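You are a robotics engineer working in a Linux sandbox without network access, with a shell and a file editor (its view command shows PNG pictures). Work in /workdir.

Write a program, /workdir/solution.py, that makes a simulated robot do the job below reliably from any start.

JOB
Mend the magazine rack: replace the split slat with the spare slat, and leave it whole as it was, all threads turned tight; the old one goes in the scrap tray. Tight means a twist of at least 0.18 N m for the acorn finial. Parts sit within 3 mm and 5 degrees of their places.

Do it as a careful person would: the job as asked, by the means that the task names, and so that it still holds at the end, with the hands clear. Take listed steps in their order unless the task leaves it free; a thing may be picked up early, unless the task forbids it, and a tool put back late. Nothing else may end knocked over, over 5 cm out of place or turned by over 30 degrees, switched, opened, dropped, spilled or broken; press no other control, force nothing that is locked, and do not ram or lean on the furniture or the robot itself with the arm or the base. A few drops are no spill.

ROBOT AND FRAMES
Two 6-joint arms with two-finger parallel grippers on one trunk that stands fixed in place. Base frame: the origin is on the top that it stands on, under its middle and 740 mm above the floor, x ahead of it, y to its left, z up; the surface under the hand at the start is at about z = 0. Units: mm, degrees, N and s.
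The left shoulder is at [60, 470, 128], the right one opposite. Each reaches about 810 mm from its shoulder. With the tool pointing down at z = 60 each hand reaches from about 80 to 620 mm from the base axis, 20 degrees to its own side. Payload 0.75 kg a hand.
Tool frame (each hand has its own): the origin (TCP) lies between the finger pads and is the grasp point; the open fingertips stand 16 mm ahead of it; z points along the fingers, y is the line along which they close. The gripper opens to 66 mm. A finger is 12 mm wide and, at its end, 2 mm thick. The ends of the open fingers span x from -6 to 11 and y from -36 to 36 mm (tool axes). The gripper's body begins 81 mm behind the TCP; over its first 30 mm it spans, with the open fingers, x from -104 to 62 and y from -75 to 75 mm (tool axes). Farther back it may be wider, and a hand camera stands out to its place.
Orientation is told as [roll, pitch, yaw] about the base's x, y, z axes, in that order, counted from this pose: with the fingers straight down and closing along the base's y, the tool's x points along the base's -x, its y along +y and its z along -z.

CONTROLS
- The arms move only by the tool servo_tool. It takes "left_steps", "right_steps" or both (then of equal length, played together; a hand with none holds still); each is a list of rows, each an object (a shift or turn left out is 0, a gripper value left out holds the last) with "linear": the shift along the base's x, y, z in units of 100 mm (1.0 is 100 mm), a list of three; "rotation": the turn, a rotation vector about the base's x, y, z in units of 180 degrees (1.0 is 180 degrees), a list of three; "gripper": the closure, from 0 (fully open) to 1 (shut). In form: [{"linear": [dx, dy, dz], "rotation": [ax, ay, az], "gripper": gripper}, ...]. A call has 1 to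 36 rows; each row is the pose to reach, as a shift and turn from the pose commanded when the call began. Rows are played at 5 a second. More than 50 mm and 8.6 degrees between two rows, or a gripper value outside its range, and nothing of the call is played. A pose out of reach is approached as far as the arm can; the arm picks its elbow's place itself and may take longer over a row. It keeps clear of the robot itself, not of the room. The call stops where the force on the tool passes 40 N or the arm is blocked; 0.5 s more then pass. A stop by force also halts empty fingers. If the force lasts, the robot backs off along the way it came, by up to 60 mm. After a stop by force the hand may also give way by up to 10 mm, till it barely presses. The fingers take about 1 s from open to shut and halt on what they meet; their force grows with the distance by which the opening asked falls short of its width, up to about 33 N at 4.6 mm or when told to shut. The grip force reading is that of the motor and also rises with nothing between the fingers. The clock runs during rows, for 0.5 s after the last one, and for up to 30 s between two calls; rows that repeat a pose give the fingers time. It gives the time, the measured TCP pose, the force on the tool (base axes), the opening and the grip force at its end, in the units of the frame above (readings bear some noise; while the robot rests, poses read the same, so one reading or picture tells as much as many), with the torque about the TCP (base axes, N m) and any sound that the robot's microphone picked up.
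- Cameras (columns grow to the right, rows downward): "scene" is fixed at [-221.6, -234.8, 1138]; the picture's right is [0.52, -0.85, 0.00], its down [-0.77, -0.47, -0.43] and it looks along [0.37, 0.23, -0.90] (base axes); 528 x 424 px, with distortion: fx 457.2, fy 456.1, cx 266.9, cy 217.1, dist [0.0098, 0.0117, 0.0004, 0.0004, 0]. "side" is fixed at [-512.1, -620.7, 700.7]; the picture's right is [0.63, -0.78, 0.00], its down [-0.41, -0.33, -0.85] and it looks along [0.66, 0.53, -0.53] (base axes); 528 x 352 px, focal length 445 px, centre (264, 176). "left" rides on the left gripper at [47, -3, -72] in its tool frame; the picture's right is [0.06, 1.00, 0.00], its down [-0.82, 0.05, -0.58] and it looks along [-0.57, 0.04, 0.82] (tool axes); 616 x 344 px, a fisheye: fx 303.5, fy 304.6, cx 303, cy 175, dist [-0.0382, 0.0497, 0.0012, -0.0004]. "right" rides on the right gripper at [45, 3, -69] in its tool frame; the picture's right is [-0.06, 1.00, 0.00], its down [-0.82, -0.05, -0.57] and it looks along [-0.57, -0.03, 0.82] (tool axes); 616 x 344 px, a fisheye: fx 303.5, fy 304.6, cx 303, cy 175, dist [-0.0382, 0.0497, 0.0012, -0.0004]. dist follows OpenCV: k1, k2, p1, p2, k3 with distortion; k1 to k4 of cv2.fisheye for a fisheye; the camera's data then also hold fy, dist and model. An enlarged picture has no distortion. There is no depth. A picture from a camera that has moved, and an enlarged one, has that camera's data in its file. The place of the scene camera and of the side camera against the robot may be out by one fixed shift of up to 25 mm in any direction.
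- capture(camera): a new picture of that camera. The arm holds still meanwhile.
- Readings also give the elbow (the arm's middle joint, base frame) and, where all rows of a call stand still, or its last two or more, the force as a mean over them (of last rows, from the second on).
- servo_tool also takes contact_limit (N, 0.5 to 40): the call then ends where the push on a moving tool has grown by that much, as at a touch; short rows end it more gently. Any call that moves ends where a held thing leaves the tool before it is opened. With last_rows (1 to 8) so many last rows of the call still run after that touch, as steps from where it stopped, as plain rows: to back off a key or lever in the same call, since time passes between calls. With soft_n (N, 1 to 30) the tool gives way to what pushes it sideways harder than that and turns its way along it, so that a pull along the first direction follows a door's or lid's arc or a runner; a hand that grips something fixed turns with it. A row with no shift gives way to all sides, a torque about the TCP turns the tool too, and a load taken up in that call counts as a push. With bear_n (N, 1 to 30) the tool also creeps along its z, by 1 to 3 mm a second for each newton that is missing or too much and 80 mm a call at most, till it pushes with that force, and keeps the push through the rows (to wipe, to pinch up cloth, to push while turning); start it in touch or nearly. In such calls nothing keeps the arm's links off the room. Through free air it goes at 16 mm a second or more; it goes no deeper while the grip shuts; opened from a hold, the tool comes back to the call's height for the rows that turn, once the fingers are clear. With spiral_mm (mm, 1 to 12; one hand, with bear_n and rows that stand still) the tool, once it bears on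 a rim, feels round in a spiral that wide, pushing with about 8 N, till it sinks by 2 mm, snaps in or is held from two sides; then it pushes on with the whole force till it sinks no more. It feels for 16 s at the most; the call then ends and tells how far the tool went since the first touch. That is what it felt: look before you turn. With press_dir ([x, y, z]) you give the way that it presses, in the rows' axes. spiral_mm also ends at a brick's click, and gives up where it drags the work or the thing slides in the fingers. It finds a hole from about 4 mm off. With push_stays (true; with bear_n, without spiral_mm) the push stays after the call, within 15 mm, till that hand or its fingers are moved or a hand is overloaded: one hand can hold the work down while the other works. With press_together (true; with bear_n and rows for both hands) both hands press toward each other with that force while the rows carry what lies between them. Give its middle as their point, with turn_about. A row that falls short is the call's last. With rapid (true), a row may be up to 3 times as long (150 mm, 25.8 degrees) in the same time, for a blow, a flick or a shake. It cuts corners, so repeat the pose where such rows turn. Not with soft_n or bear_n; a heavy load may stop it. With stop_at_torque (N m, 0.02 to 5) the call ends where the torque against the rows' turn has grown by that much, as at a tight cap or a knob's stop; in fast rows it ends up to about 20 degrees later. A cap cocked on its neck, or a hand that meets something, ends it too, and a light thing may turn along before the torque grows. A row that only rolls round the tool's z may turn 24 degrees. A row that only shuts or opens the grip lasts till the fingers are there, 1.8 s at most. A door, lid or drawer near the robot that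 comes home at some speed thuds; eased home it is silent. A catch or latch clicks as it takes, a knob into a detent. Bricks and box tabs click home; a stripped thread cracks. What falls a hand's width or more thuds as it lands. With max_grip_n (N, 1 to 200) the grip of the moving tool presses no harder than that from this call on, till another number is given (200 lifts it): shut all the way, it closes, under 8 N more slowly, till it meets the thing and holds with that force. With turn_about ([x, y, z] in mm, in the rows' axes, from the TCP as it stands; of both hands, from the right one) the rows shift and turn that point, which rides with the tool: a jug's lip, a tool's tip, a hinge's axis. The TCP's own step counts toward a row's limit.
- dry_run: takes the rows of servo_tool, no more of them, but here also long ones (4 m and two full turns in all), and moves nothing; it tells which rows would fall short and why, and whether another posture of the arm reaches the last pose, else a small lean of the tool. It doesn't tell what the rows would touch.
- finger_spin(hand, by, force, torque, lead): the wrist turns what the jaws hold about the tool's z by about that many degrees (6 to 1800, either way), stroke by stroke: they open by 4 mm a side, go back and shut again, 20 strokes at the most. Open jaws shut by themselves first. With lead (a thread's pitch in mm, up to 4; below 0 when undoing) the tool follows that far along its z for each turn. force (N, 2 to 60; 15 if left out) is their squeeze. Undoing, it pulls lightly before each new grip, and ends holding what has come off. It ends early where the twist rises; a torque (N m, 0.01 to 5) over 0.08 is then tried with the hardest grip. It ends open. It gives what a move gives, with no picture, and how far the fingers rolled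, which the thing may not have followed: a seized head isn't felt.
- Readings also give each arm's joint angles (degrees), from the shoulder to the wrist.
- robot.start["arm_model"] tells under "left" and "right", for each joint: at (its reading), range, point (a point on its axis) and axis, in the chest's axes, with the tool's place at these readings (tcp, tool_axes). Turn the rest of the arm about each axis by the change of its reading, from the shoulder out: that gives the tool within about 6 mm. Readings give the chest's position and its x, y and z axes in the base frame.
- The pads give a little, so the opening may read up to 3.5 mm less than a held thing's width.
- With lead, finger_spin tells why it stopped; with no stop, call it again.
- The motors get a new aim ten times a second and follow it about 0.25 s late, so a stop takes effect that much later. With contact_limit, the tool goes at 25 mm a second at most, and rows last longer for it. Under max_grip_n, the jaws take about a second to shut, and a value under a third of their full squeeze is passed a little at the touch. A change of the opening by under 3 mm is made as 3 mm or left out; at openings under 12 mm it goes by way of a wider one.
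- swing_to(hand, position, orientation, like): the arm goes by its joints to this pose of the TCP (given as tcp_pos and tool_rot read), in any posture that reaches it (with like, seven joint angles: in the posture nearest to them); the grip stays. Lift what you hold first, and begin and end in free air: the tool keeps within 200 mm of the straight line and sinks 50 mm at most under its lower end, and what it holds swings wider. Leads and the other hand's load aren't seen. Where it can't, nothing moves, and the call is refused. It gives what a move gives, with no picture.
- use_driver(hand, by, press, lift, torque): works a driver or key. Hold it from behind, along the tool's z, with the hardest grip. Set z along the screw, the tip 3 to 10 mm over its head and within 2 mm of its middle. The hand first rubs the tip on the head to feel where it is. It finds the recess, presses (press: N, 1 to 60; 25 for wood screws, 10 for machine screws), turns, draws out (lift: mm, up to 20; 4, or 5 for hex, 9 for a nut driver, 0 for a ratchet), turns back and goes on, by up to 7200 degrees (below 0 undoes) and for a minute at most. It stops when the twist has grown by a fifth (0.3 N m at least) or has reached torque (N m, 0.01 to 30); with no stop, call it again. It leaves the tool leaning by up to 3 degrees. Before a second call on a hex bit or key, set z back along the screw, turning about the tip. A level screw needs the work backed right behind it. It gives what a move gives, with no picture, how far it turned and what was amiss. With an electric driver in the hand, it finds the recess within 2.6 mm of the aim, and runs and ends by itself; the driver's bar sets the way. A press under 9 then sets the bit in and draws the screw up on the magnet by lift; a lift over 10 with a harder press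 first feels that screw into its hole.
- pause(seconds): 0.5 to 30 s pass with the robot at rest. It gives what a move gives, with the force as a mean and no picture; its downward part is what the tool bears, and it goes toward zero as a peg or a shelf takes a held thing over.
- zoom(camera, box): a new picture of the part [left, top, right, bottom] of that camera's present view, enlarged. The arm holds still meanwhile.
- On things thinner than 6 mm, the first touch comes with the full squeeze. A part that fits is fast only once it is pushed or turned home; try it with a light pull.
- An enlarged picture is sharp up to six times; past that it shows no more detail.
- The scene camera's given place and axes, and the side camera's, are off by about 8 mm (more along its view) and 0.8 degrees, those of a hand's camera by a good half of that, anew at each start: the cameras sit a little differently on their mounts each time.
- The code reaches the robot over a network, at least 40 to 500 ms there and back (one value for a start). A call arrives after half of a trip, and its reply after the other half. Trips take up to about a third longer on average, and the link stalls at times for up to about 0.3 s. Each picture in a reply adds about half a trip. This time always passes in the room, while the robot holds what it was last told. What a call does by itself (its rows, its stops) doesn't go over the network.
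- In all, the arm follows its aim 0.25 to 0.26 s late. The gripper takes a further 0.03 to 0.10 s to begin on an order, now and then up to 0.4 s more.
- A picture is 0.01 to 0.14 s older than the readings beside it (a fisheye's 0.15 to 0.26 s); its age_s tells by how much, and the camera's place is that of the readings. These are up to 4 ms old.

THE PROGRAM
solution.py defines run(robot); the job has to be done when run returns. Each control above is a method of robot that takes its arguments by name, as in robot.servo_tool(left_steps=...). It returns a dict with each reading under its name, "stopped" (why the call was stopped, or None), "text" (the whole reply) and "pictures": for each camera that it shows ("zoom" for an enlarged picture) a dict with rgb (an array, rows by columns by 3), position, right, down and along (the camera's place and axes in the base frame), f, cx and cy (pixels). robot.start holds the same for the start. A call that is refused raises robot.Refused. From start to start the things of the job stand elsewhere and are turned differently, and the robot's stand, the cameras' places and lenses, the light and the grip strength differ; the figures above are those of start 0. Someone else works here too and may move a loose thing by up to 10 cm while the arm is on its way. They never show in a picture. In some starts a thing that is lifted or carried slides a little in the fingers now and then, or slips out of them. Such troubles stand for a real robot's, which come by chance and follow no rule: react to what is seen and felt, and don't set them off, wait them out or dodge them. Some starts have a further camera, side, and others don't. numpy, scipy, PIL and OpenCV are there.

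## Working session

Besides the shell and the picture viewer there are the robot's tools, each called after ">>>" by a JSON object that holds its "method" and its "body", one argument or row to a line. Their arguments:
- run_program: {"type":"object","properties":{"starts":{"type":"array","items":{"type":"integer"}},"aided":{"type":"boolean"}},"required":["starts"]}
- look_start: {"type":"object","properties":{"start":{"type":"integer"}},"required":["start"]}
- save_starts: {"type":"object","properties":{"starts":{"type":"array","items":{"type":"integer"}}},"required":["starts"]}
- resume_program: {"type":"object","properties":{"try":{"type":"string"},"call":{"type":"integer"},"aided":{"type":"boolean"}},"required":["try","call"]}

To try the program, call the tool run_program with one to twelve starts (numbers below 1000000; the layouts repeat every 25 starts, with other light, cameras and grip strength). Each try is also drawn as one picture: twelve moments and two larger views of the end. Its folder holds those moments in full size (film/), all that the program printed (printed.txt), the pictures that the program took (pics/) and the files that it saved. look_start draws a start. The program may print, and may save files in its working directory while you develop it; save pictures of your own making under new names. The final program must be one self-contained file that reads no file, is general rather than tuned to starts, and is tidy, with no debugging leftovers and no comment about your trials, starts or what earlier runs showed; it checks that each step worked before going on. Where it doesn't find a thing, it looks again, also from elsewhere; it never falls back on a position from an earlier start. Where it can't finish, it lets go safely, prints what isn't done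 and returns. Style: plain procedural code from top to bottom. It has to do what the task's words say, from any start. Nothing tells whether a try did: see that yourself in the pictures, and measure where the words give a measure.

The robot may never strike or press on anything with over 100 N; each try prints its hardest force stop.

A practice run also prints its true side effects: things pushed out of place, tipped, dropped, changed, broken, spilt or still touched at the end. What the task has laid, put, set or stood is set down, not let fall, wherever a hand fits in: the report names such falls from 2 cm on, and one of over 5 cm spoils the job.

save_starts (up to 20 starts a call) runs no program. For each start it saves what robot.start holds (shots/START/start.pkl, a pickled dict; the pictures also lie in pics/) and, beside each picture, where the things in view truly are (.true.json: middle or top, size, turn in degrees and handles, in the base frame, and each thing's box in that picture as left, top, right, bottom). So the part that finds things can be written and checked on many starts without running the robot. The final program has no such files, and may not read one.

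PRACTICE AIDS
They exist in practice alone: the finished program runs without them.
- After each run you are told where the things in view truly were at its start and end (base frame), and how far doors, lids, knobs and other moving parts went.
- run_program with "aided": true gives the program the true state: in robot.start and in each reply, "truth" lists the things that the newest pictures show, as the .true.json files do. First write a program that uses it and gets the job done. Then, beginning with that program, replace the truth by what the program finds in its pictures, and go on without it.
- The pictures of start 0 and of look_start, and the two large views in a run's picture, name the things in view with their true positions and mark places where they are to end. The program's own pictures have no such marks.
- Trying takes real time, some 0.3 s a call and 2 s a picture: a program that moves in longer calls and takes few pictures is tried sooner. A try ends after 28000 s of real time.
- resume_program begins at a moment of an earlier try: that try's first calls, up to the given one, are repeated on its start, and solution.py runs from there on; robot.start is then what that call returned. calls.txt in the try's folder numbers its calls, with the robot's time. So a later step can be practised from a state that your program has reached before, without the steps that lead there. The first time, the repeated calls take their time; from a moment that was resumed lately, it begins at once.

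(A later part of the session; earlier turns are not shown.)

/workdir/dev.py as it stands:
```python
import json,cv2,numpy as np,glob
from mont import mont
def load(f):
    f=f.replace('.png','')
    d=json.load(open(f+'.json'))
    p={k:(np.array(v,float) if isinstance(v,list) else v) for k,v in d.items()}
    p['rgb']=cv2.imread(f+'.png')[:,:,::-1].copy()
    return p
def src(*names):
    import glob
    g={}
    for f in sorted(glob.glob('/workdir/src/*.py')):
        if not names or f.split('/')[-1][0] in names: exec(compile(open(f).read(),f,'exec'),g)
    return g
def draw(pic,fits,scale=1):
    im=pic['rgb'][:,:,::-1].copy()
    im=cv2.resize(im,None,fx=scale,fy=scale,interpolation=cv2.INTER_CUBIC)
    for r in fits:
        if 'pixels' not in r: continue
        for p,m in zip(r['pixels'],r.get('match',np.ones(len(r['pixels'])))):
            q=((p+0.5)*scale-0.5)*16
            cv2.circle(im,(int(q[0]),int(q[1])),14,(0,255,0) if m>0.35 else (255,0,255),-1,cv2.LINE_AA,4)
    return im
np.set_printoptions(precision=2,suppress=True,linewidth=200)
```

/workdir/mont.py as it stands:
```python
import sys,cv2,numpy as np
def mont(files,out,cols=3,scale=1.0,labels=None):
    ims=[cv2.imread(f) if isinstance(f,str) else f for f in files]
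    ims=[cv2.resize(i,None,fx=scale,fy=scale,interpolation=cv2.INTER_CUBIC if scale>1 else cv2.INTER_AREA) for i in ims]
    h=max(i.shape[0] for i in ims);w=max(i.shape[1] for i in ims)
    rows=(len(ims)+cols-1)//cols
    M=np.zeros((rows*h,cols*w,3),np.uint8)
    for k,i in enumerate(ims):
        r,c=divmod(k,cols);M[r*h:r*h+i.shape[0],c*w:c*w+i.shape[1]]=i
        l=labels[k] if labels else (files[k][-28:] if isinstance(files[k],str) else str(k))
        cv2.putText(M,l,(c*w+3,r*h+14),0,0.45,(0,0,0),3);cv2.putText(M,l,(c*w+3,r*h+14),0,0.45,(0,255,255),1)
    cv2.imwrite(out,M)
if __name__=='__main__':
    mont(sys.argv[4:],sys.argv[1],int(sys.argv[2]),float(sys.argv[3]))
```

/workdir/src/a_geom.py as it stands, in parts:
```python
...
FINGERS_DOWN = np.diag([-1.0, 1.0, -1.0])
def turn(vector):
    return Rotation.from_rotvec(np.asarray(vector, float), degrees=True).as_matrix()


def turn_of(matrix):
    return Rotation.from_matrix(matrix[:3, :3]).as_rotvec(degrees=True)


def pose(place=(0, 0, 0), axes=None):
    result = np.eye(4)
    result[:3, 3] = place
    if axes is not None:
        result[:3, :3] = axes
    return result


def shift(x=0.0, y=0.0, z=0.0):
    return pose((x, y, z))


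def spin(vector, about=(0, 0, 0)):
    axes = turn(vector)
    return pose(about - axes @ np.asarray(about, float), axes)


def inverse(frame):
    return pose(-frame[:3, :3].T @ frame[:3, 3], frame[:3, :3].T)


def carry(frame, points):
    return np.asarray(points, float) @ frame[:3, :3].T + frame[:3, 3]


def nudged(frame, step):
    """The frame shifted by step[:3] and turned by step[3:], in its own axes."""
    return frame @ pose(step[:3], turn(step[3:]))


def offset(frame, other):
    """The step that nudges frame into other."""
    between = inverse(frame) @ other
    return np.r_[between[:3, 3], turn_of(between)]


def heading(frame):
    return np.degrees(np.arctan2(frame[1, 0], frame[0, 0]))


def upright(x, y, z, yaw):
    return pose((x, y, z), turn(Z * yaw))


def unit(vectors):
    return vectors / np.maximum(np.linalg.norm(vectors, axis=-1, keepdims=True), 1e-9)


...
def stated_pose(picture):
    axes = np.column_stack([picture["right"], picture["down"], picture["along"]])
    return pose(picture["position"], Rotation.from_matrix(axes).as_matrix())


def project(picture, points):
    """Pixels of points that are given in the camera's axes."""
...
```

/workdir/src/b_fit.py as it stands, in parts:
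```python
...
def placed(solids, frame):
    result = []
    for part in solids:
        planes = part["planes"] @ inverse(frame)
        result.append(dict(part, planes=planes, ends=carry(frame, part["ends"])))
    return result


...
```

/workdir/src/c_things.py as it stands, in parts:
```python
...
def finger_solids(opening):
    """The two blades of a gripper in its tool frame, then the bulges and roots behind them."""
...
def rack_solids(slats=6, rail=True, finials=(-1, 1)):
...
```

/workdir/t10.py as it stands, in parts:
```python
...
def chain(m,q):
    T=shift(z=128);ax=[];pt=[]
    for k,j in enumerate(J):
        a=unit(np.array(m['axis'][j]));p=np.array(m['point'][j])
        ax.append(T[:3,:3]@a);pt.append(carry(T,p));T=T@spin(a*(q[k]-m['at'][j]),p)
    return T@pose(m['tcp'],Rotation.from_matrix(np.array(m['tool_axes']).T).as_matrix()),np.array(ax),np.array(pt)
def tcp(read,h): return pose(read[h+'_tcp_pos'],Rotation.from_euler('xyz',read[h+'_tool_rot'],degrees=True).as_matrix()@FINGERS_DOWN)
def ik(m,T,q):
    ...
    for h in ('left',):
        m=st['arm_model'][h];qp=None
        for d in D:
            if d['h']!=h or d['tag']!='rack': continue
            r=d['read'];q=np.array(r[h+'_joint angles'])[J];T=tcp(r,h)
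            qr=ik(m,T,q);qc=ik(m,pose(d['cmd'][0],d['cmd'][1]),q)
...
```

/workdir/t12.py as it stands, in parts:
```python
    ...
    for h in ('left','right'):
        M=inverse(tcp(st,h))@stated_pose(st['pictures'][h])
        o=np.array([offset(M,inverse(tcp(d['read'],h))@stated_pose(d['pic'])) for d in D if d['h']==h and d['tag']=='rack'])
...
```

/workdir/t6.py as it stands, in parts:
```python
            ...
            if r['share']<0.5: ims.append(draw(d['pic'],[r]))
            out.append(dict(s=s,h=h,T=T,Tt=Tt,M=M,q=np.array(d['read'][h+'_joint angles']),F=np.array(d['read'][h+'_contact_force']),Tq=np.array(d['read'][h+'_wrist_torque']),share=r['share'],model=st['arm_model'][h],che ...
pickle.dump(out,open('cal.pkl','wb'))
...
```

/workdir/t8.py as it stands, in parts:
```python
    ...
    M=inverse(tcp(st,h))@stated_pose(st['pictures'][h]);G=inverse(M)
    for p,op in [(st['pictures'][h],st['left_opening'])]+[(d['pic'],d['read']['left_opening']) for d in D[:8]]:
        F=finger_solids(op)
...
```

```bash
cd /workdir && python3 - <<'EOF'
s=open('src/a_geom.py').read()
s=s.replace('''    return Rotation.from_rotvec(np.asarray(vector, float), degrees=True).as_matrix()
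''','''    return cv2.Rodrigues(np.radians(np.asarray(vector, float)))[0]
''')
open('src/a_geom.py','w').write(s)
EOF
cat > src/d_world.py <<'EOF'


# ---------------------------------------------------------------- what is known, and how well
# Every uncertain quantity (an arm's errors, a camera's mount, a thing's pose) is a frame of six numbers
# that hangs on a parent. One Kalman filter holds them all, so each picture improves all that it bears on.

HANDS = ("left", "right")
SIDE = {"left": 1, "right": -1}
JOINTS = [0, 1, 3, 4, 5, 6]
PLAY = np.array([0.45, 0.45, 0.45, 0.1, 0.1, 0.1])
ON_BENCH = np.array([1, 1, 0, 0, 0, 1])


def arm_chain(world, hand, angles):
    """The tool's pose at these joint angles, and its change per degree of each joint."""
    model = world["models"][hand]
    frame = shift(*world["chest"])
    axes, points = [], []
    for joint, angle in zip(JOINTS, angles):
        axis, point = unit(np.array(model["axis"][joint])), np.array(model["point"][joint])
        axes.append(frame[:3, :3] @ axis)
        points.append(carry(frame, point))
        frame = frame @ spin(axis * (angle - model["at"][joint]), point)
    tool = frame @ pose(model["tcp"], Rotation.from_matrix(np.transpose(model["tool_axes"])).as_matrix())
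    return tool, np.vstack([np.radians(np.cross(axes, tool[:3, 3] - points)).T, np.transpose(axes)])


def angles_for(world, hand, tool, start):
    """The joint angles near start that bring the ideal arm to the pose tool, or None."""
    angles = np.array(start, float)
    for _ in range(40):
        frame, rates = arm_chain(world, hand, angles)
        miss = np.r_[tool[:3, 3] - frame[:3, 3], turn_of(tool[:3, :3] @ frame[:3, :3].T)]
        if np.abs(miss).max() < 0.01:
            return angles
        step = np.linalg.lstsq(rates, miss, rcond=1e-4)[0]
        angles += step * min(1, 25 / np.abs(step).max())
    return None


def located(world, name, frames=None):
    frames = frames or world["frames"]
    if name is None:
        return np.eye(4)
    if name in HANDS:
        ideal = arm_chain(world, name, world["angles"][name] + frames[name + " joints"])[0]
        return base_error(world, name, frames) @ ideal @ frames[name + " tool"] @ frames[name + " play"]
    return located(world, world["parent"][name], frames) @ frames[name]


def base_error(world, hand, frames):
    foot = shift(*world["models"][hand]["point"][1])
    return foot @ frames[hand + " base"] @ inverse(foot)


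def ancestry(world, name):
    if name in HANDS:
        return {name + part for part in (" joints", " base", " tool", " play")}
    return set() if name is None else {name} | ancestry(world, world["parent"][name])


def stepped(value, step):
    return value + step if value.ndim == 1 else nudged(value, step)


def slot(world, name):
    start = 6 * list(world["frames"]).index(name)
    return slice(start, start + 6)


def define(world, name, value, doubts, parent=None):
    if name not in world["frames"]:
        world["cover"] = np.pad(world["cover"], (0, 6))
    world["frames"][name], world["parent"][name] = value, parent
    rows = slot(world, name)
    world["cover"][rows] = world["cover"][:, rows] = 0
    loosen(world, name, doubts)


def loosen(world, name, doubts):
    rows = slot(world, name)
    world["cover"][rows, rows] += np.diag(np.square(doubts) + 1e-6)


def relation(world, origin, name):
    """The pose of name in the axes of origin, and its change with everything that is uncertain."""
    def between(frames):
        return inverse(located(world, origin, frames)) @ located(world, name, frames)

    frames = world["frames"]
    now = between(frames)
    slopes = np.zeros((6, len(world["cover"])))
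    for key in ancestry(world, origin) ^ ancestry(world, name):
        changes = [offset(now, between({**frames, key: stepped(frames[key], step)})) for step in 0.01 * np.eye(6)]
        slopes[:, slot(world, key)] = np.transpose(changes) / 0.01
    return now, slopes


def doubt_of(world, origin, name):
    slopes = relation(world, origin, name)[1]
    return np.sqrt(np.diag(slopes @ world["cover"] @ slopes.T))


def hang(world, name, parent):
    """From now on name moves with parent."""
    value, slopes = relation(world, parent, name)
    change = np.eye(len(world["cover"]))
    change[slot(world, name)] = slopes
    world["cover"] = change @ world["cover"] @ change.T
    world["frames"][name], world["parent"][name] = value, parent


def force_onto(world, name, value, keep, doubts):
    """Gives name a new value; only the steps marked in keep are still in doubt as they were."""
    rows = slot(world, name)
    world["frames"][name] = value
    world["cover"][rows] *= np.reshape(keep, (6, 1))
    world["cover"][:, rows] *= keep
    loosen(world, name, doubts)


def learn(world, slopes, expected, step, left_over):
    gain = world["cover"] @ slopes.T @ np.linalg.inv(expected)
    change = gain @ step
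    world["cover"] = world["cover"] - gain @ (expected - left_over) @ gain.T
    world["cover"] = (world["cover"] + world["cover"].T) / 2
    for name, value in world["frames"].items():
        world["frames"][name] = stepped(value, change[slot(world, name)])


def read_pose(reading, hand):
    axes = Rotation.from_euler("xyz", reading[hand + "_tool_rot"], degrees=True).as_matrix()
    return pose(reading[hand + "_tcp_pos"], axes @ FINGERS_DOWN)


def take_reading(world, reading):
    """Takes in a reply. The play of an arm that has moved is no longer what it was."""
    world["reading"] = reading
    for hand in HANDS:
        told = np.array(reading[hand + "_joint angles"])[JOINTS]
        angles = angles_for(world, hand, read_pose(reading, hand), told)
        angles = told if angles is None else angles
        travel = np.abs(angles - world["angles"].get(hand, angles)).max()
        world["angles"][hand] = angles
        if travel > 0.01:
            kept = 0.93 * np.exp(-travel / 25)
            play = nudged(np.eye(4), kept * offset(np.eye(4), world["frames"][hand + " play"]))
            force_onto(world, hand + " play", play, np.full(6, kept), PLAY * np.sqrt(1 - kept ** 2))
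    return reading


def new_world(robot):
    start = robot.start
    world = {"robot": robot, "models": start["arm_model"], "chest": (0, 0, round(start["chest position"][2])),
             "frames": {}, "parent": {}, "cover": np.zeros((0, 0)), "angles": {}, "shapes": {}, "stated": {},
             "lens": {}, "command": {}, "lag": {}, "sure": {}}
    take_reading(world, start)
    for hand in HANDS:
        define(world, hand + " joints", np.zeros(6), (0.8, 0.6, 0.6, 2.5, 1.8, 3.0))
        define(world, hand + " base", np.eye(4), (6, 6, 3, 0.4, 0.4, 0.1))
        define(world, hand + " tool", np.eye(4), (1.2, 1.0, 1.2, 0.3, 0.3, 0.3))
        define(world, hand + " play", np.eye(4), PLAY)
        world["command"][hand] = read_pose(start, hand)
        world["lag"][hand] = USUAL_LAG.copy()
        world["sure"][hand] = False
    for camera, picture in start["pictures"].items():
        world["lens"][camera] = picture
        if camera in HANDS:
            world["stated"][camera] = inverse(read_pose(start, camera)) @ stated_pose(picture)
            define(world, camera + " camera", world["stated"][camera], (3.5, 3.5, 6, 0.5, 0.5, 0.5), camera)
        else:
            world["stated"][camera] = stated_pose(picture)
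            define(world, camera + " camera", stated_pose(picture), (12, 12, 18, 0.8, 0.8, 0.8))
    return world


# ---------------------------------------------------------------- looking

def viewed(world, camera, picture):
    """Hangs the picture's own frame (an enlarged one is turned) on its camera."""
    stated = world["stated"][camera]
    if camera in HANDS:
        stated = read_pose(world["reading"], camera) @ stated
    turned = (inverse(stated) @ stated_pose(picture))[:3, :3]
    enlarged = "model" not in picture and picture["f"] > 1.05 * world["lens"][camera]["f"]
    define(world, "picture", pose(axes=turned if enlarged else None), (0.1, 0.1, 0.2, 0.05, 0.05, 0.05), camera + " camera")
    return picture


def snap(world, camera, points=None, margin=15):
    """A new picture; enlarged to the given points (base frame) where that gains detail."""
    lens = world["lens"][camera]
    rows, columns = lens["rgb"].shape[:2]
    if points is not None:
        pixels = project(lens, carry(inverse(located(world, camera + " camera")), points))
        low = np.clip(pixels.min(0) - margin, 0, [columns - 60, rows - 60])
        high = np.clip(pixels.max(0) + margin, low + 60, [columns, rows])
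        if np.max(high - low) < 0.6 * columns:
            box = [int(value) for value in (*low, *high)]
            return viewed(world, camera, world["robot"].zoom(camera=camera, box=box)["pictures"]["zoom"])
    return viewed(world, camera, world["robot"].capture(camera=camera)["pictures"][camera])


def shape_of(world, name):
    if name in HANDS:
        return finger_solids(world["reading"][name + "_opening"])
    return world["shapes"][name]


def sight(world, picture, name, solids=None, hidden_by=(), least=0.35, spacing=6.0):
    """Finds name in the newest picture and learns from it. Gives the share of its outline that was found."""
    solids = solids or shape_of(world, name)
    guess, slopes = relation(world, "picture", name)
    expected = slopes @ world["cover"] @ slopes.T + np.diag(np.square([0.15, 0.15, 0.15, 0.05, 0.05, 0.05]))
    back = inverse(located(world, "picture"))
    others = placed(hidden_by, guess)
    for other in (*HANDS, *world["shapes"]):
        if other != name:
            others += placed(shape_of(world, other), back @ located(world, other))
    found = fit(picture, solids, guess, np.linalg.cholesky(expected), others, spacing)
    step = offset(guess, found["pose"])
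    surprise = np.sqrt(step @ np.linalg.solve(expected, step))
    good = found["share"] >= least and found["count"] >= 8 and surprise < 6
    TRACE(world, picture, name, found, step, surprise, good)
    if good:
        learn(world, slopes, expected, step, found["cover"])
    return found["share"] if good else 0.0


def sight_fingers(world, picture, hand):
    fingers = shape_of(world, hand)
    return sight(world, picture, hand, fingers[:2], fingers[2:], least=0.72, spacing=3.0)
EOF
cat > src/e_motion.py <<'EOF'


# ---------------------------------------------------------------- moving
# A joint comes to rest behind its command, by an amount that depends on the way it last went. The rows
# are led by that lag (first row: going down, second row: going up), which is learnt as the arm moves.

USUAL_LAG = np.array([[0.05, 1.8, 0.6, 0.25, 0.3, 0.3], [-0.05, 0.0, 0.0, -0.25, -0.35, -0.3]])
LOWEST_ANGLES = np.array([-76, -100, 8, -170, -100, -170])
HIGHEST_ANGLES = np.array([76, 67, 172, 170, 123, 170])
FULL_OPENING = 66.0


def tool_pose(place, yaw, lean=0.0):
    """Fingers down, the hand's camera looking toward yaw; lean tips the fingers that way."""
    return pose(place, turn(Z * yaw) @ turn(-Y * lean) @ FINGERS_DOWN)


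def angles_at(world, hand, tool, start=None):
    """What the joints read when the tool truly is at this pose, or None."""
    frames = world["frames"]
    ideal = inverse(base_error(world, hand, frames)) @ tool @ inverse(frames[hand + " tool"] @ frames[hand + " play"])
    start = world["angles"][hand] if start is None else start
    angles = angles_for(world, hand, ideal, start + frames[hand + " joints"])
    return None if angles is None else angles - frames[hand + " joints"]


def leeway(world, hand, tool):
    """Degrees that the joint nearest to its limit has left at this pose; below zero if out of reach."""
    angles = angles_at(world, hand, tool)
    if angles is None:
        return -90.0
    return min(np.min(angles - LOWEST_ANGLES), np.min(HIGHEST_ANGLES - angles), 148 - angles[2])


def between(first, last, share):
    swing = turn_of(last[:3, :3] @ first[:3, :3].T)
    return pose(first[:3, 3] + share * (last[:3, 3] - first[:3, 3]), turn(share * swing) @ first[:3, :3])


def strides(first, last, step, swing):
    miss = offset(first, last)
    return int(np.ceil(max(np.linalg.norm(miss[:3]) / step, np.linalg.norm(miss[3:]) / swing, 1)))


def play(world, hand, commands, **options):
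    """Plays commanded poses as rows. Gives why the arm stopped early, or None."""
    poses = [world["command"][hand]]
    for command in commands:
        first, count = poses[-1], strides(poses[-1], command, 48, 8.3)
        poses += [between(first, command, (k + 1) / count) for k in range(count)]
    for begin in range(0, len(poses) - 1, 36):
        first, batch = poses[begin], poses[begin + 1:begin + 37]
        rows = [{"linear": list((row[:3, 3] - first[:3, 3]) / 100),
                 "rotation": list(turn_of(row[:3, :3] @ first[:3, :3].T) / 180)} for row in batch]
        reply = take_reading(world, world["robot"].servo_tool(**{hand + "_steps": rows}, **options))
        world["command"][hand] = batch[-1]
        adrift = np.linalg.norm(read_pose(reply, hand)[:3, 3] - batch[-1][:3, 3]) > 35
        if reply["stopped"] or adrift or "bear_n" in options or "soft_n" in options:
            lose_command(world, hand)
        if reply["stopped"] or adrift:
            return reply["stopped"] or "fell short"
    return None


def lose_command(world, hand):
    world["command"][hand] = arm_chain(world, hand, world["angles"][hand] - world["lag"][hand].mean(0))[0]
    world["sure"][hand] = False


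def regain_command(world, hand):
    """Makes the commanded pose known again, by commanding it outright."""
    command = world["command"][hand]
    orientation = Rotation.from_matrix(command[:3, :3] @ FINGERS_DOWN).as_euler("xyz", degrees=True)
    try:
        take_reading(world, world["robot"].swing_to(hand=hand, position=list(command[:3, 3]), orientation=list(orientation),
                                                    like=world["reading"][hand + "_joint angles"]))
        world["sure"][hand] = True
    except world["robot"].Refused:
        pass


def move(world, hand, *stops, step=30.0, swing=6.0, hold=0, free=True, **options):
    """Takes the tool along straight lines through true poses. Gives why it stopped early, or None."""
    lags = world["lag"][hand]
    angles = begun = world["angles"][hand]
    commanded = angles_for(world, hand, world["command"][hand], angles)
    lag = lags.mean(0) if commanded is None else np.clip(angles - commanded, lags.min(0), lags.max(0))
    first, commands = located(world, hand), []
    for stop in stops:
        count = strides(first, stop, step, swing)
        for k in range(count):
            ahead = angles_at(world, hand, between(first, stop, (k + 1) / count), angles)
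            if ahead is None:
                return "out of reach"
            change, angles = ahead - angles, ahead
            lag = lag + np.clip(np.abs(change) / 0.12, 0, 1) * (np.where(change > 0, lags[1], lags[0]) - lag)
            commands.append(arm_chain(world, hand, angles - lag)[0])
        first = stop
    stopped = play(world, hand, commands + commands[-1:] * hold, **options)
    if free and world["sure"][hand] and not stopped:
        went = (np.abs(change) > 0.12) & (np.abs(world["angles"][hand] - begun) > 0.8)
        lags[(change > 0).astype(int), np.arange(6)] += 0.35 * went * np.clip(world["angles"][hand] - angles, -1, 1)
    MOVED(world, hand, stops[-1], stopped, change, angles, lag)
    return stopped


def reach(world, hand, *stops, within=1.5, tries=3, **options):
    """Moves through free air and corrects until the tool is within so many mm of the last pose."""
    stopped = move(world, hand, *stops, hold=1, **options)
    for _ in range(tries):
        miss = offset(stops[-1], located(world, hand))
        if stopped or np.linalg.norm(np.r_[miss[:3] / within, miss[3:] / (0.5 + within / 3)]) < 1:
            break
        if not world["sure"][hand]:
            regain_command(world, hand)
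        stopped = move(world, hand, stops[-1], hold=1)
    return stopped


def set_grip(world, hand, opening, **options):
    """Brings the fingers to an opening in mm (0 shuts them on what is there). Gives the opening reached."""
    rows = [{"gripper": float(np.clip(1 - opening / FULL_OPENING, 0, 1))}] * 2
    return take_reading(world, world["robot"].servo_tool(**{hand + "_steps": rows}, **options))[hand + "_opening"]
EOF
cat > devrun.py <<'EOF'
"""Development harness: loads src/*.py and supplies tracing."""
import glob,pickle,cv2,numpy as np,time
from dev import draw
np.set_printoptions(precision=2,suppress=True,linewidth=220)
G={}
LOG=[None];N=[0]
def log(*a):
    if LOG[0] is None: LOG[0]=open('log.txt','w')
    print(*a,file=LOG[0],flush=True)
def TRACE(world,picture,name,found,step,surprise,good):
    N[0]+=1
    cam=world['parent']['picture']
    log('  see %03d'%N[0],cam,'f%d'%picture['f'],name,'share %.2f n %d'%(found['share'],found['count']),'step',step,'sur %.1f'%surprise,'sd',np.sqrt(np.abs(np.diag(found['cover']))),'' if good else 'REJECTED')
    cv2.imwrite('fit%03d.jpg'%N[0],draw(picture,[found]))
def MOVED(world,hand,goal,stopped,change,angles,lag):
    T=G['located'](world,hand);r=world['reading']
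    log('mv %.0f'%r['clock'],hand[0],goal[:3,3].round(1),'err',(T[:3,3]-goal[:3,3]).round(1),G['turn_of'](T[:3,:3]@goal[:3,:3].T).round(1),'dq',(world['angles'][hand]-angles).round(1),'F',r[hand+'_contact_force'],'o',r[hand+'_opening'],stopped or '','' if world['sure'][hand] else '?')
G.update(TRACE=TRACE,MOVED=MOVED,log=log)
for f in sorted(glob.glob('/workdir/src/*.py')): exec(compile(open(f).read(),f,'exec'),G)
def save(world,name):
    pickle.dump({k:v for k,v in world.items() if k!='robot'},open(name+'.pkl','wb'))
    log('SAVED',name,'clock',world['reading']['clock'])
def restore(robot,path):
    w=pickle.load(open(path,'rb'));w['robot']=robot
    return w
G.update(save=save,restore=restore)
def truth(reply,name):
    t=reply['truth'];t=t['things'] if isinstance(t,dict) else t
    return [x for x in t if x['name']==name]
G['truth']=truth
EOF
cat > solution.py <<'EOF'
import sys; sys.path.insert(0,'/workdir')
import devrun; globals().update({k:v for k,v in devrun.G.items() if not k.startswith('__')})
def look(w,h,names=('rack',)):
    p=snap(w,h); sight_fingers(w,p,h)
    for n in names: sight(w,p,n)
def run(robot):
    w=new_world(robot)
    c=truth(robot.start,'top rail')[0]['centre']
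    define(w,'rack',upright(c[0],c[1],0,0),ON_BENCH*2.0); w['shapes']['rack']=rack_solids()
    for h in HANDS:
        sight_fingers(w,viewed(w,h,robot.start['pictures'][h]),h)
        regain_command(w,h)
    R=located(w,'rack')
    pts=carry(R,[(x,y,z) for x in(-16,140) for y in(-156,156) for z in (0,250)])
    sight(w,snap(w,'scene',pts),'rack')
    for h in HANDS:
        s=SIDE[h]
        for p,yaw,lean in (((170,300,330),-110,15),((210,200,320),-130,5),((110,170,320),-90,15),((130,260,330),-80,0)):
            reach(w,h,R@tool_pose((p[0],s*p[1],p[2]),s*yaw,lean),within=5); look(w,h)
        log(h,w['frames'][h+' joints'],offset(np.eye(4),w['frames'][h+' base']),offset(np.eye(4),w['frames'][h+' tool']),doubt_of(w,'rack',h))
    h='right'
    grasp=lambda R,up: R@tool_pose((DEPTH,-10,207+up),90,15)
    R=located(w,'rack')
    reach(w,h,grasp(R,100),grasp(R,45)); look(w,h); R=located(w,'rack')
    reach(w,h,grasp(R,0)); log('grip',set_grip(w,h,0))
    hang(w,'rack',h); rel=w['frames']['rack']
    goal=upright(180,c[1]+65,0,0)
    move(w,h,goal@inverse(rel),step=12,free=False,hold=2)
    hang(w,'rack',None); R=located(w,'rack'); log('rack',R[:3,3],turn_of(R))
    force_onto(w,'rack',upright(R[0,3],R[1,3],0,heading(R)),ON_BENCH,ON_BENCH*(4,4,0,0,0,2))
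    set_grip(w,h,66)
    move(w,h,shift(z=60)@located(w,h)); look(w,h)
    R=located(w,'rack'); log('rack',R[:3,3],turn_of(R))
    for h in ('right','left'):
        s=SIDE[h]
        reach(w,h,R@tool_pose((20,s*200,320),-90*s,0),within=5); look(w,h); R=located(w,'rack')
        reach(w,h,R@tool_pose((0,s*136,280),-90*s,0)); look(w,h); R=located(w,'rack'); log('rack',R[:3,3],turn_of(R))
        reach(w,h,R@tool_pose((0,s*136,238),-90*s,0),within=1)
        snap(w,h)
    save(w,'a')
    for h in ('right','left'):
        for k in range(3):
            r=take_reading(w,robot.finger_spin(hand=h,by=-720,force=25,lead=-1.25)); lose_command(w,h)
            log(r['text'][:r['text'].find('clock')], r['text'][r['text'].find('chest axes'):]); log(offset(R@tool_pose((0,SIDE[h]*136,238),-90*SIDE[h],0),located(w,h)),r[h+'_opening'],r['clock'])
            snap(w,h); snap(w,'side',carry(R,[(0,SIDE[h]*136,z) for z in(190,280)]),20)
            if r[h+'_opening']<30 and r[h+'_grip_force']>5: break
    save(w,'b')
EOF
```

```text
(no output)
```

>>> {"method": "run_program", "body": {
  "starts": [0],
  "aided": true
}}

```text
start 0: the program ran to its end; ended at 479 s after 70 calls; force stops 0; side effects: wr frame was pushed out of place; picture: runs/010_start0/film.png
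truly, at the start (base frame, mm): ash slat middle [78.0, -50.0, 56.0], turned -90.0 degrees; ash slat middle [78.0, -50.0, 81.0], turned -90.0 degrees; spare slat middle [106.0, -298.0, 12.0], turned -3.0 degrees; ash slat middle [78.0, -50.0, 131.0], turned -90.0 degrees; ash slat middle [78.0, -50.0, 156.0], turned -90.0 degrees; ash slat middle [78.0, -50.0, 181.0], turned -90.0 degrees; top rail middle [78.0, -50.0, 204.0], turned -90.0 degrees; acorn finial middle [78.0, 86.0, 231.0], turned -90.0 degrees; acorn finial middle [78.0, -186.0, 231.0], turned -90.0 degrees; split slat middle [78.0, -50.0, 106.0], turned -90.0 degrees; scrap top [130.0, 260.0, 4.0], turned -90.0 degrees; leaflet middle [432.0, -390.0, 133.0], turned -105.0 degrees; magazine rack middle [141.0, -50.0, 125.0], turned -90.0 degrees; carpenter pencil middle [539.0, 457.0, 4.0], turned -84.0 degrees; scrap tray middle [130.0, 260.0, 18.0], turned -90.0 degrees
truly, at the end (base frame, mm): ash slat middle [172.0, 12.0, 56.0], turned -87.0 degrees; ash slat middle [172.0, 12.0, 81.0], turned -87.0 degrees; spare slat middle [106.0, -298.0, 12.0], turned -3.0 degrees; ash slat middle [172.0, 12.0, 131.0], turned -87.0 degrees; ash slat middle [172.0, 12.0, 156.0], turned -87.0 degrees; ash slat middle [172.0, 12.0, 181.0], turned -87.0 degrees; top rail middle [172.0, 12.0, 204.0], turned -87.0 degrees; acorn finial middle [164.0, 147.0, 232.0], turned 12.0 degrees; acorn finial middle [180.0, -124.0, 233.0], turned 87.0 degrees; split slat middle [172.0, 12.0, 106.0], turned -87.0 degrees; scrap top [130.0, 260.0, 4.0], turned -90.0 degrees; magazine rack middle [235.0, 15.0, 125.0], turned -87.0 degrees; scrap tray middle [130.0, 260.0, 18.0], turned -90.0 degrees; leaflet middle [432.0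, -390.0, 133.0], turned -105.0 degrees
```

```bash
cd /workdir; cat runs/010_start0/log.txt | cut -c1-260; ls runs/010_start0 runs/010_start0/pics | head -80
```

```text
  see 001 left camera f303 left share 0.67 n 127 step [-2.48  1.34  1.25  0.08  0.15 -0.59] sur 1.4 sd [0.13 0.12 0.34 0.23 0.3  0.2 ] REJECTED
  see 002 right camera f303 right share 0.83 n 169 step [-9.2  -1.37 11.16 -0.32  0.44 -0.4 ] sur 2.8 sd [0.11 0.1  0.27 0.19 0.24 0.19] 
  see 003 scene camera f1053 rack share 0.68 n 425 step [16.03 -1.51 -7.29  0.25 -0.03 -0.85] sur 1.4 sd [0.34 0.36 0.86 0.12 0.07 0.07] 
mv 8 l [248. 250. 330.] err [-0.4  0.5 -2. ] [0.1 0.3 0. ] dq [-0.1 -0.1  0.5  0.1 -0.1 -0.1] F [-4.6, 4.7, -6.4] o 66.1  
  see 004 left camera f303 left share 0.72 n 137 step [-2.54  1.52  1.23  0.    0.08 -0.52] sur 1.2 sd [0.1  0.1  0.28 0.22 0.28 0.19] REJECTED
  see 005 left camera f303 rack share 0.46 n 212 step [10.93 -7.17 -4.06  0.43 -0.42  2.33] sur 1.1 sd [0.48 0.79 0.68 0.16 0.16 0.11] 
mv 10 l [288. 150. 320.] err [-0.  -0.3 -2.8] [0.4 0.2 0. ] dq [ 0.1  0.2  0.3 -0.1 -0.1  0.1] F [-7.6, 9.2, -9.7] o 66.1  
  see 006 left camera f303 left share 0.80 n 150 step [-1.06  1.95 -0.05  0.02  0.01 -0.47] sur 1.1 sd [0.09 0.1  0.26 0.21 0.26 0.19] 
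  see 007 left camera f303 rack share 0.55 n 234 step [-0.12  0.95 -1.08  0.17 -0.08  0.  ] sur 1.0 sd [0.4  0.53 0.54 0.12 0.11 0.09] 
mv 13 l [188. 120. 320.] err [-0.1  1.5  2.6] [-0.4 -0.4  0.1] dq [ 0.  -0.5  0.1 -0.2 -0.1  0. ] F [4.1, -9.7, 8.5] o 66.1  
  see 008 left camera f303 left share 0.69 n 130 step [ 0.08 -0.16 -0.11  0.04  0.09 -0.08] sur 0.8 sd [0.09 0.09 0.22 0.16 0.21 0.16] REJECTED
  see 009 left camera f303 rack share 0.49 n 228 step [-0.2  -0.37 -0.78  0.12 -0.02  0.02] sur 1.0 sd [0.4  0.44 0.36 0.1  0.13 0.07] 
mv 15 l [208. 210. 330.] err [-1.3  1.2  3. ] [-0.4 -0.2  0.2] dq [ 0.1 -0.5 -0.1  0.   0.1  0.3] F [4.6, -8.7, 5.9] o 66.1  
  see 010 left camera f303 left share 0.66 n 124 step [ 0.06 -0.13 -0.04  0.05  0.11  0.  ] sur 0.7 sd [0.09 0.09 0.23 0.16 0.2  0.15] REJECTED
  see 011 left camera f303 rack share 0.55 n 171 step [ 0.5   0.13 -0.28  0.04 -0.05  0.01] sur 0.4 sd [0.41 0.46 0.47 0.1  0.13 0.09] 
left [-0.02 -0.23  0.08  0.49  0.38 -1.33] [ 2.78  0.16 -0.46 -0.1   0.34  0.  ] [ 0.3   0.55 -0.06  0.04 -0.05  0.01] [0.58 0.54 0.68 0.21 0.23 0.21]
mv 20 r [ 248. -350.  330.] err [-4.4 -2.2  4.3] [ 0.4 -1.1  0.1] dq [-0.2 -1.3  0.1  0.   0.1 -0.3] F [5.3, 2.6, 4.5] o 66.1  
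mv 21 r [ 248. -350.  330.] err [-0.  -0.8 -0.6] [-0.1  0.1 -0.3] dq [-0.1 -0.1  0.2 -0.1 -0.   0.1] F [-3.0, -0.8, -1.8] o 66.1  
  see 012 right camera f303 right share 0.74 n 137 step [-0.05  0.02  0.   -0.03  0.    0.01] sur 0.3 sd [0.1  0.09 0.25 0.15 0.2  0.16] 
  see 013 right camera f303 rack share 0.48 n 218 step [ 39.57  -7.58 -29.74  -3.95  -1.87  -5.13] sur 2.8 sd [0.51 0.82 0.58 0.15 0.16 0.12] 
mv 24 r [ 288. -250.  320.] err [ 0.1 -0.7 -3.4] [-0.3  0.3  0. ] dq [-0.1  0.1  0.6 -0.  -0.2 -0.2] F [-5.6, -5.1, -7.7] o 66.1  
  see 014 right camera f303 right share 0.79 n 146 step [-0.13 -0.09  0.17  0.03 -0.06  0.01] sur 0.7 sd [0.09 0.08 0.23 0.13 0.17 0.14] 
  see 015 right camera f303 rack share 0.54 n 220 step [-1.8   5.32  0.15  0.38 -0.2   0.03] sur 2.6 sd [0.44 0.59 0.52 0.12 0.12 0.1 ] 
mv 27 r [ 188. -220.  320.] err [-1.  -3.9  4.2] [ 1.  -0.7 -0.2] dq [-0.2 -1.3  0.4 -0.1 -0.3 -0. ] F [3.6, 5.0, 5.8] o 66.1  
mv 28 r [ 188. -220.  320.] err [-1.7 -1.1 -1.2] [-0.3  0.2 -0.3] dq [ 0.3 -0.2  0.3 -0.1  0.2  0.5] F [-1.3, -5.7, -5.7] o 66.1  
  see 016 right camera f303 right share 0.83 n 153 step [-0.02 -0.04  0.02 -0.07  0.07 -0.03] sur 0.7 sd [0.09 0.08 0.21 0.12 0.15 0.13] 
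  see 017 right camera f303 rack share 0.49 n 230 step [ 0.61  0.09 -0.99 -0.03 -0.   -0.01] sur 1.0 sd [0.4  0.44 0.34 0.09 0.12 0.07] 
mv 30 r [ 208. -310.  330.] err [-3.5 -1.9  2.2] [ 0.4 -0.5  0.3] dq [ 0.5 -0.9  0.2 -0.1  0.1  0.1] F [0.4, 1.6, -4.6] o 66.1  
  see 018 right camera f303 right share 0.77 n 142 step [ 0.02  0.   -0.05 -0.02  0.01 -0.02] sur 0.2 sd [0.09 0.07 0.21 0.11 0.14 0.12] 
  see 019 right camera f303 rack share 0.48 n 136 step [ 0.74  0.11 -0.41 -0.02 -0.09  0.01] sur 0.7 sd [0.46 0.47 0.5  0.1  0.13 0.09] 
right [-1.13 -0.13  0.23  4.41  1.79 -4.63] [ 7.79 -5.07  1.07  0.2  -0.04 -0.02] [ 0.32  0.06  0.23 -0.02  0.02 -0.05] [0.56 0.5  0.64 0.15 0.15 0.14]
mv 34 r [201.2 -59.9 252. ] err [-0.9  3.6 -1.9] [-0.3  0.2  0.1] dq [ 0.3  0.8 -0.8  0.   0.3  0.2] F [3.9, 12.5, 4.3] o 66.1  
mv 35 r [201.2 -59.9 252. ] err [ 0.1  1.1 -1.2] [-0.3  0.2  0.4] dq [-0.   0.4 -0.4  0.2  0.3 -0.4] F [4.2, 12.7, 5.1] o 66.1  
mv 36 r [201.2 -59.9 252. ] err [ 1.2  0.6 -1.3] [-0.3 -0.  -0. ] dq [-0.1  0.4 -0.3 -0.1  0.2 -0. ] F [4.0, 12.1, 3.6] o 66.1  
mv 37 r [201.2 -59.9 252. ] err [-0.1  1.1 -1.2] [-0.2  0.3 -0.2] dq [ 0.   0.4 -0.3  0.1  0.2  0.2] F [2.7, 10.9, 2.9] o 66.1  
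  see 020 right camera f303 right share 0.76 n 139 step [-0.01 -0.02  0.03 -0.04  0.04 -0.01] sur 0.5 sd [0.09 0.07 0.2  0.1  0.13 0.12] 
  see 021 right camera f303 rack share 0.50 n 132 step [-0.53  0.11 -0.36 -0.03  0.06 -0.06] sur 0.7 sd [0.35 0.44 0.2  0.12 0.11 0.08] 
mv 38 r [201.2 -59.9 207. ] err [-2.5  0.5  1.3] [-0.3  0.1  0. ] dq [ 0.4  0.1 -0.4 -0.2  0.6  0.4] F [3.9, 9.9, 2.9] o 66.1  
mv 40 r [201.2 -59.9 207. ] err [-1.4  0.7 -1.7] [-0.  -0.1  0. ] dq [ 0.3  0.1  0.3 -0.1 -0.3  0.2] F [3.3, 11.8, 1.8] o 66.1  
mv 41 r [201.2 -59.9 207. ] err [-0.6 -0.3  0.9] [-0.3  0.1  0.1] dq [ 0.1  0.1 -0.3 -0.   0.5  0. ] F [-0.7, 0.3, -5.1] o 66.1  
grip 31.8
mv 46 r [304.    4.7 209.2] err [-9.7  3.8  0.2] [0.1 0.4 2.1] dq [ 0.9 -0.  -0.   0.6  0.3 -1.2] F [-10.0, -15.3, 0.2] o 31.8  
rack [168.64  14.6    0.98] [0.09 0.37 2.09]
mv 48 r [304.8   4.7 267.4] err [-0.1 -0.8 -3.4] [-0.5  0.2 -0.1] dq [ 0.  -0.1  0.8 -0.1 -0.2  0. ] F [-7.3, -13.3, -6.9] o 65.8  
  see 022 right camera f303 right share 0.74 n 135 step [ 0.04 -0.01  0.01 -0.05  0.03 -0.01] sur 0.5 sd [0.09 0.07 0.2  0.1  0.12 0.11] 
  see 023 right camera f303 rack share 0.54 n 131 step [ 0.76 -0.51  0.34 -0.06  0.04 -0.03] sur 0.6 sd [0.37 0.63 0.24 0.14 0.1  0.1 ] 
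rack [169.59  14.35   0.  ] [-0.    0.    2.07]
mv 51 r [ 196.8 -184.8  320. ] err [ 0.  -2.9  0.5] [-0.2 -0.1 -0.4] dq [-0.1 -0.4  0.3 -0.2  0.2  0.2] F [4.0, 8.5, 4.8] o 65.8  
  see 024 right camera f303 right share 0.81 n 149 step [ 0.05  0.02 -0.03 -0.01  0.02  0.01] sur 0.3 sd [0.09 0.07 0.2  0.1  0.12 0.11] 
  see 025 right camera f303 rack share 0.50 n 209 step [ 0.86  0.37 -0.04 -0.   -0.03  0.08] sur 1.1 sd [0.33 0.38 0.41 0.09 0.1  0.09] 
mv 53 r [ 175.1 -121.2  280. ] err [-0.8 -0.1  0.4] [ 0.4 -0.  -0.1] dq [ 0.1 -0.3  0.3  0.1 -0.4  0.2] F [-0.8, -7.2, -3.4] o 65.8  
  see 026 right camera f303 right share 0.67 n 123 step [ 0.03  0.05  0.08 -0.04  0.    0.01] sur 0.6 sd [0.1  0.07 0.21 0.09 0.11 0.11] REJECTED
  see 027 right camera f303 rack share 0.51 n 239 step [ 0.54 -0.47 -0.28 -0.01  0.03 -0.02] sur 1.3 sd [0.3  0.27 0.31 0.07 0.09 0.07] 
rack [170.22  14.58  -0.  ] [-0.   0.   2.2]
mv 55 r [ 175.4 -121.3  238. ] err [-0.1 -2.  -0.7] [-0.1  0.1  0.2] dq [-0.1 -0.3  0.5  0.  -0.  -0.3] F [2.2, 9.7, 4.0] o 65.8  
mv 56 r [ 175.4 -121.3  238. ] err [1.3 1.5 0.3] [ 0.2 -0.1 -0.3] dq [-0.1  0.2 -0.3  0.  -0.1  0.1] F [-2.1, -9.4, -4.6] o 65.8  
mv 57 r [ 175.4 -121.3  238. ] err [-0.1 -0.4 -1.3] [-0.5  0.1  0.1] dq [ 0.   0.2 -0.  -0.1  0.3 -0. ] F [4.3, 10.6, 2.5] o 65.8  
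mv 58 r [ 175.4 -121.3  238. ] err [ 0.  -0.  -0.9] [ 0.  -0.1  0. ] dq [ 0.  -0.   0.2 -0.  -0.2 -0. ] F [3.5, 11.4, 3.8] o 65.8  
mv 60 l [182.5 215.2 320. ] err [0.7 1.9 2.5] [-0.3 -0.1  0.1] dq [-0.3 -0.3 -0.2  0.   0.2 -0.1] F [4.5, -8.2, 7.2] o 66.1  
  see 028 left camera f303 left share 0.74 n 139 step [ 0.1  -0.18 -0.08  0.02  0.09 -0.08] sur 0.9 sd [0.09 0.09 0.22 0.15 0.18 0.15] 
  see 029 left camera f303 rack share 0.51 n 233 step [ 0.42 -0.69 -0.19  0.05  0.02 -0.02] sur 1.1 sd [0.33 0.4  0.4  0.09 0.1  0.08] 
mv 62 l [165.3 150.1 280. ] err [ 0.3  0.  -2.2] [ 0.1 -0.2  0.2] dq [ 0.1 -0.   0.4 -0.2 -0.4  0.2] F [-2.2, 8.0, -4.1] o 66.1  
mv 63 l [165.3 150.1 280. ] err [-0.3 -0.2 -1.8] [ 0.2  0.1 -0.1] dq [ 0.   0.1  0.2  0.  -0.1 -0. ] F [-3.9, 8.7, -7.5] o 66.1  
mv 64 l [165.3 150.1 280. ] err [-0.5  0.4  0. ] [ 0.1  0.1 -0.1] dq [ 0.  -0.   0.   0.1  0.1 -0.1] F [-0.4, -0.2, -7.0] o 66.1  
  see 030 left camera f303 left share 0.67 n 127 step [ 0.01 -0.09  0.05  0.04  0.02  0.03] sur 0.5 sd [0.09 0.08 0.22 0.14 0.16 0.14] REJECTED
  see 031 left camera f303 rack share 0.56 n 257 step [ 0.06 -0.13  0.18  0.05 -0.09  0.04] sur 1.0 sd [0.29 0.27 0.29 0.07 0.09 0.06] 
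rack [170.36  14.02  -0.  ] [0.   0.   2.19]
mv 66 l [165.2 149.9 238. ] err [-0.1  1.1  0.6] [-0.1 -0.3 -0. ] dq [ 0.1 -0.3  0.2 -0.2 -0.1  0. ] F [3.6, -10.4, 5.2] o 66.1  
mv 67 l [165.2 149.9 238. ] err [-0.5 -0.1 -0.5] [ 0.1  0.1 -0. ] dq [0.1 0.1 0.  0.  0.  0. ] F [-2.4, 7.7, -4.5] o 66.1  
SAVED a clock 66.8
 chest axes: [[1.0, 0.0, 0.0], [0.0, 1.0, 0.0], [0.0, 0.0, 1.0]]
fingers rolled: -279.0
strokes: 6
[  -3.04   -0.92    1.36   -0.77    0.56 -157.3 ] 66.1 156.9
 chest axes: [[1.0, 0.0, 0.0], [0.0, 1.0, 0.0], [0.0, 0.0, 1.0]]
fingers rolled: -341.0
strokes: 4
[  -4.37   -2.96   -1.31   -1.76    0.64 -152.19] 66.1 232.5
 chest axes: [[1.0, 0.0, 0.0], [0.0, 1.0, 0.0], [0.0, 0.0, 1.0]]
fingers rolled: -280.0
strokes: 5
[  -5.34   -3.02   -2.12   -1.59    0.42 -130.18] 62.6 299.8
 chest axes: [[1.0, 0.0, 0.0], [0.0, 1.0, 0.0], [0.0, 0.0, 1.0]]
fingers rolled: -285.0
strokes: 4
[ -2.55  -2.04   6.36   1.83  -0.74 170.72] 66.1 372.8
 chest axes: [[1.0, 0.0, 0.0], [0.0, 1.0, 0.0], [0.0, 0.0, 1.0]]
stopped: the force on the tool changed by as much as was asked; the commanded pose is now the measured one
fingers rolled: -160.0
strokes: 2
[  -2.31   -2.92  -15.97   -3.01    1.35 -168.7 ] 65.5 425.9
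 chest axes: [[1.0, 0.0, 0.0], [0.0, 1.0, 0.0], [0.0, 0.0, 1.0]]
stopped: the force on the tool changed by as much as was asked; the commanded pose is now the measured one
fingers rolled: -18.0
strokes: 1
[ -2.69  -2.12 -38.19   4.44  -1.6  170.76] 65.5 477.9
SAVED b clock 477.9
runs/010_start0:
a.pkl
b.pkl
calls.txt
film
film.png
fit001.jpg
fit002.jpg
fit003.jpg
fit004.jpg
fit005.jpg
fit006.jpg
fit007.jpg
fit008.jpg
fit009.jpg
fit010.jpg
fit011.jpg
fit012.jpg
fit013.jpg
fit014.jpg
fit015.jpg
fit016.jpg
fit017.jpg
fit018.jpg
fit019.jpg
fit020.jpg
fit021.jpg
fit022.jpg
fit023.jpg
fit024.jpg
fit025.jpg
fit026.jpg
fit027.jpg
fit028.jpg
fit029.jpg
fit030.jpg
fit031.jpg
log.txt
pics
printed.txt
solution.py

runs/010_start0/pics:
000_left.json
000_left.png
000_right.json
000_right.png
000_scene.json
000_scene.png
000_side.json
000_side.png
003_zoom.json
003_zoom.png
006_left.json
006_left.png
008_left.json
008_left.png
011_left.json
011_left.png
013_left.json
013_left.png
017_right.json
017_right.png
019_right.json
019_right.png
023_right.json
023_right.png
025_right.json
025_right.png
031_right.json
031_right.png
041_right.json
041_right.png
044_right.json
044_right.png
046_right.json
046_right.png
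052_right.json
052_right.png
054_left.json
```

View /workdir/runs/010_start0/film.png

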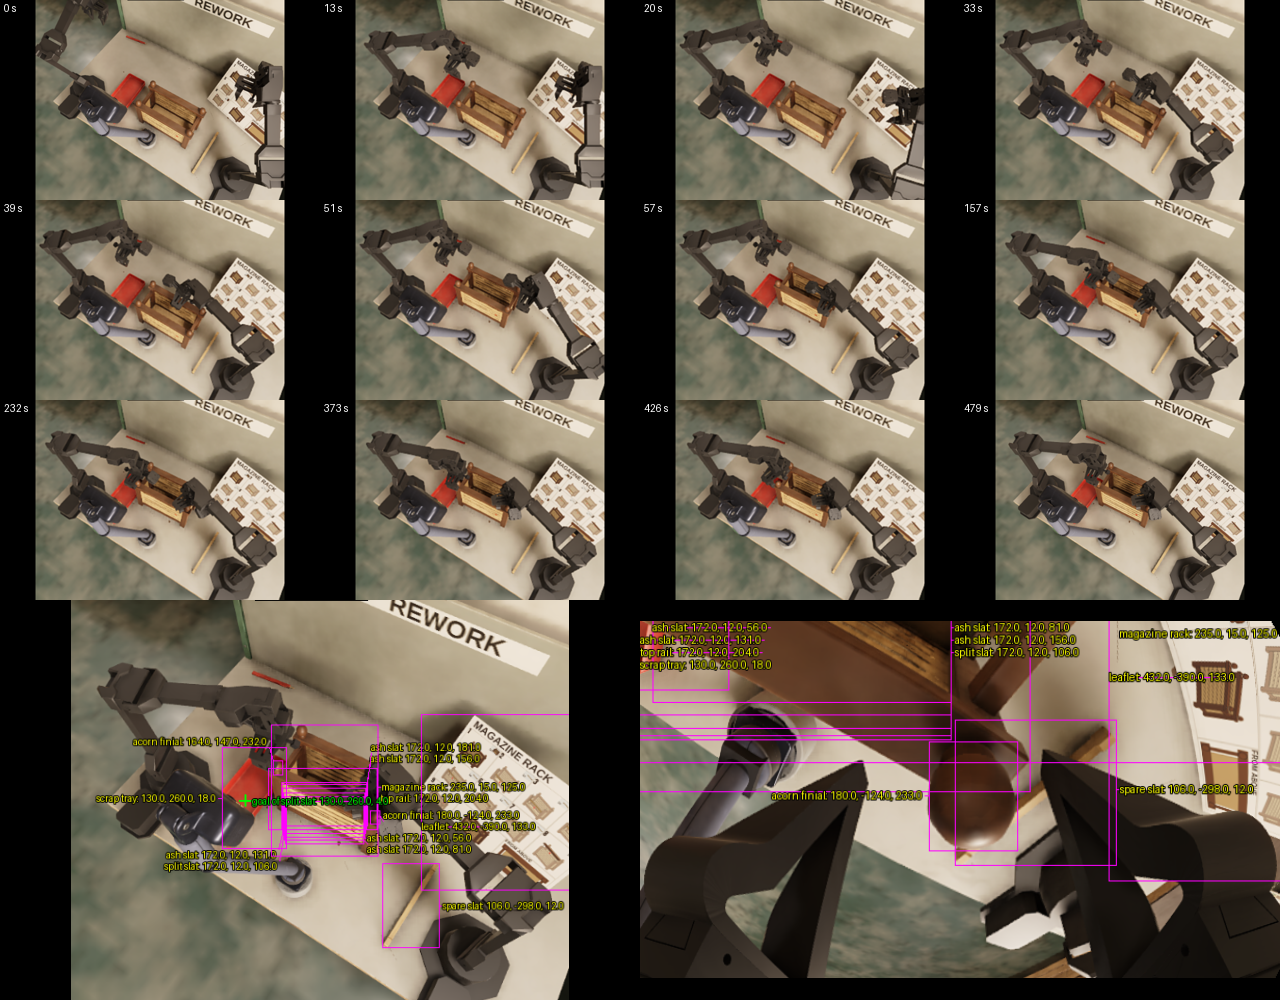

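```bash
cd /workdir && tail -22 runs/010_start0/calls.txt | cut -c1-250; ls runs/010_start0/pics/*.png | tail -16
```

```text
49 64.2 s capture
50 65.7 s servo_tool
51 66.8 s servo_tool
52 67.0 s capture
53 156.9 s finger_spin
54 157.2 s capture
55 157.5 s zoom
56 232.5 s finger_spin
57 232.7 s capture
58 233.0 s zoom
59 299.8 s finger_spin
60 300.1 s capture
61 300.3 s zoom
62 372.8 s finger_spin
63 373.0 s capture
64 373.3 s zoom
65 425.9 s finger_spin
66 426.1 s capture
67 426.4 s zoom
68 477.9 s finger_spin
69 478.1 s capture
70 478.4 s zoom
runs/010_start0/pics/052_right.png
runs/010_start0/pics/054_left.png
runs/010_start0/pics/059_left.png
runs/010_start0/pics/062_left.png
runs/010_start0/pics/065_right.png
runs/010_start0/pics/066_zoom.png
runs/010_start0/pics/069_right.png
runs/010_start0/pics/070_zoom.png
runs/010_start0/pics/073_right.png
runs/010_start0/pics/074_zoom.png
runs/010_start0/pics/077_left.png
runs/010_start0/pics/078_zoom.png
runs/010_start0/pics/081_left.png
runs/010_start0/pics/082_zoom.png
runs/010_start0/pics/085_left.png
runs/010_start0/pics/086_zoom.png
```

```bash
cd /workdir/runs/010_start0/pics && python3 ../../../mont.py ../../../v/a.png 3 0.8 052_right.png 062_left.png 073_right.png 066_zoom.png 074_zoom.png 086_zoom.png
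```

```text
(no output)
```

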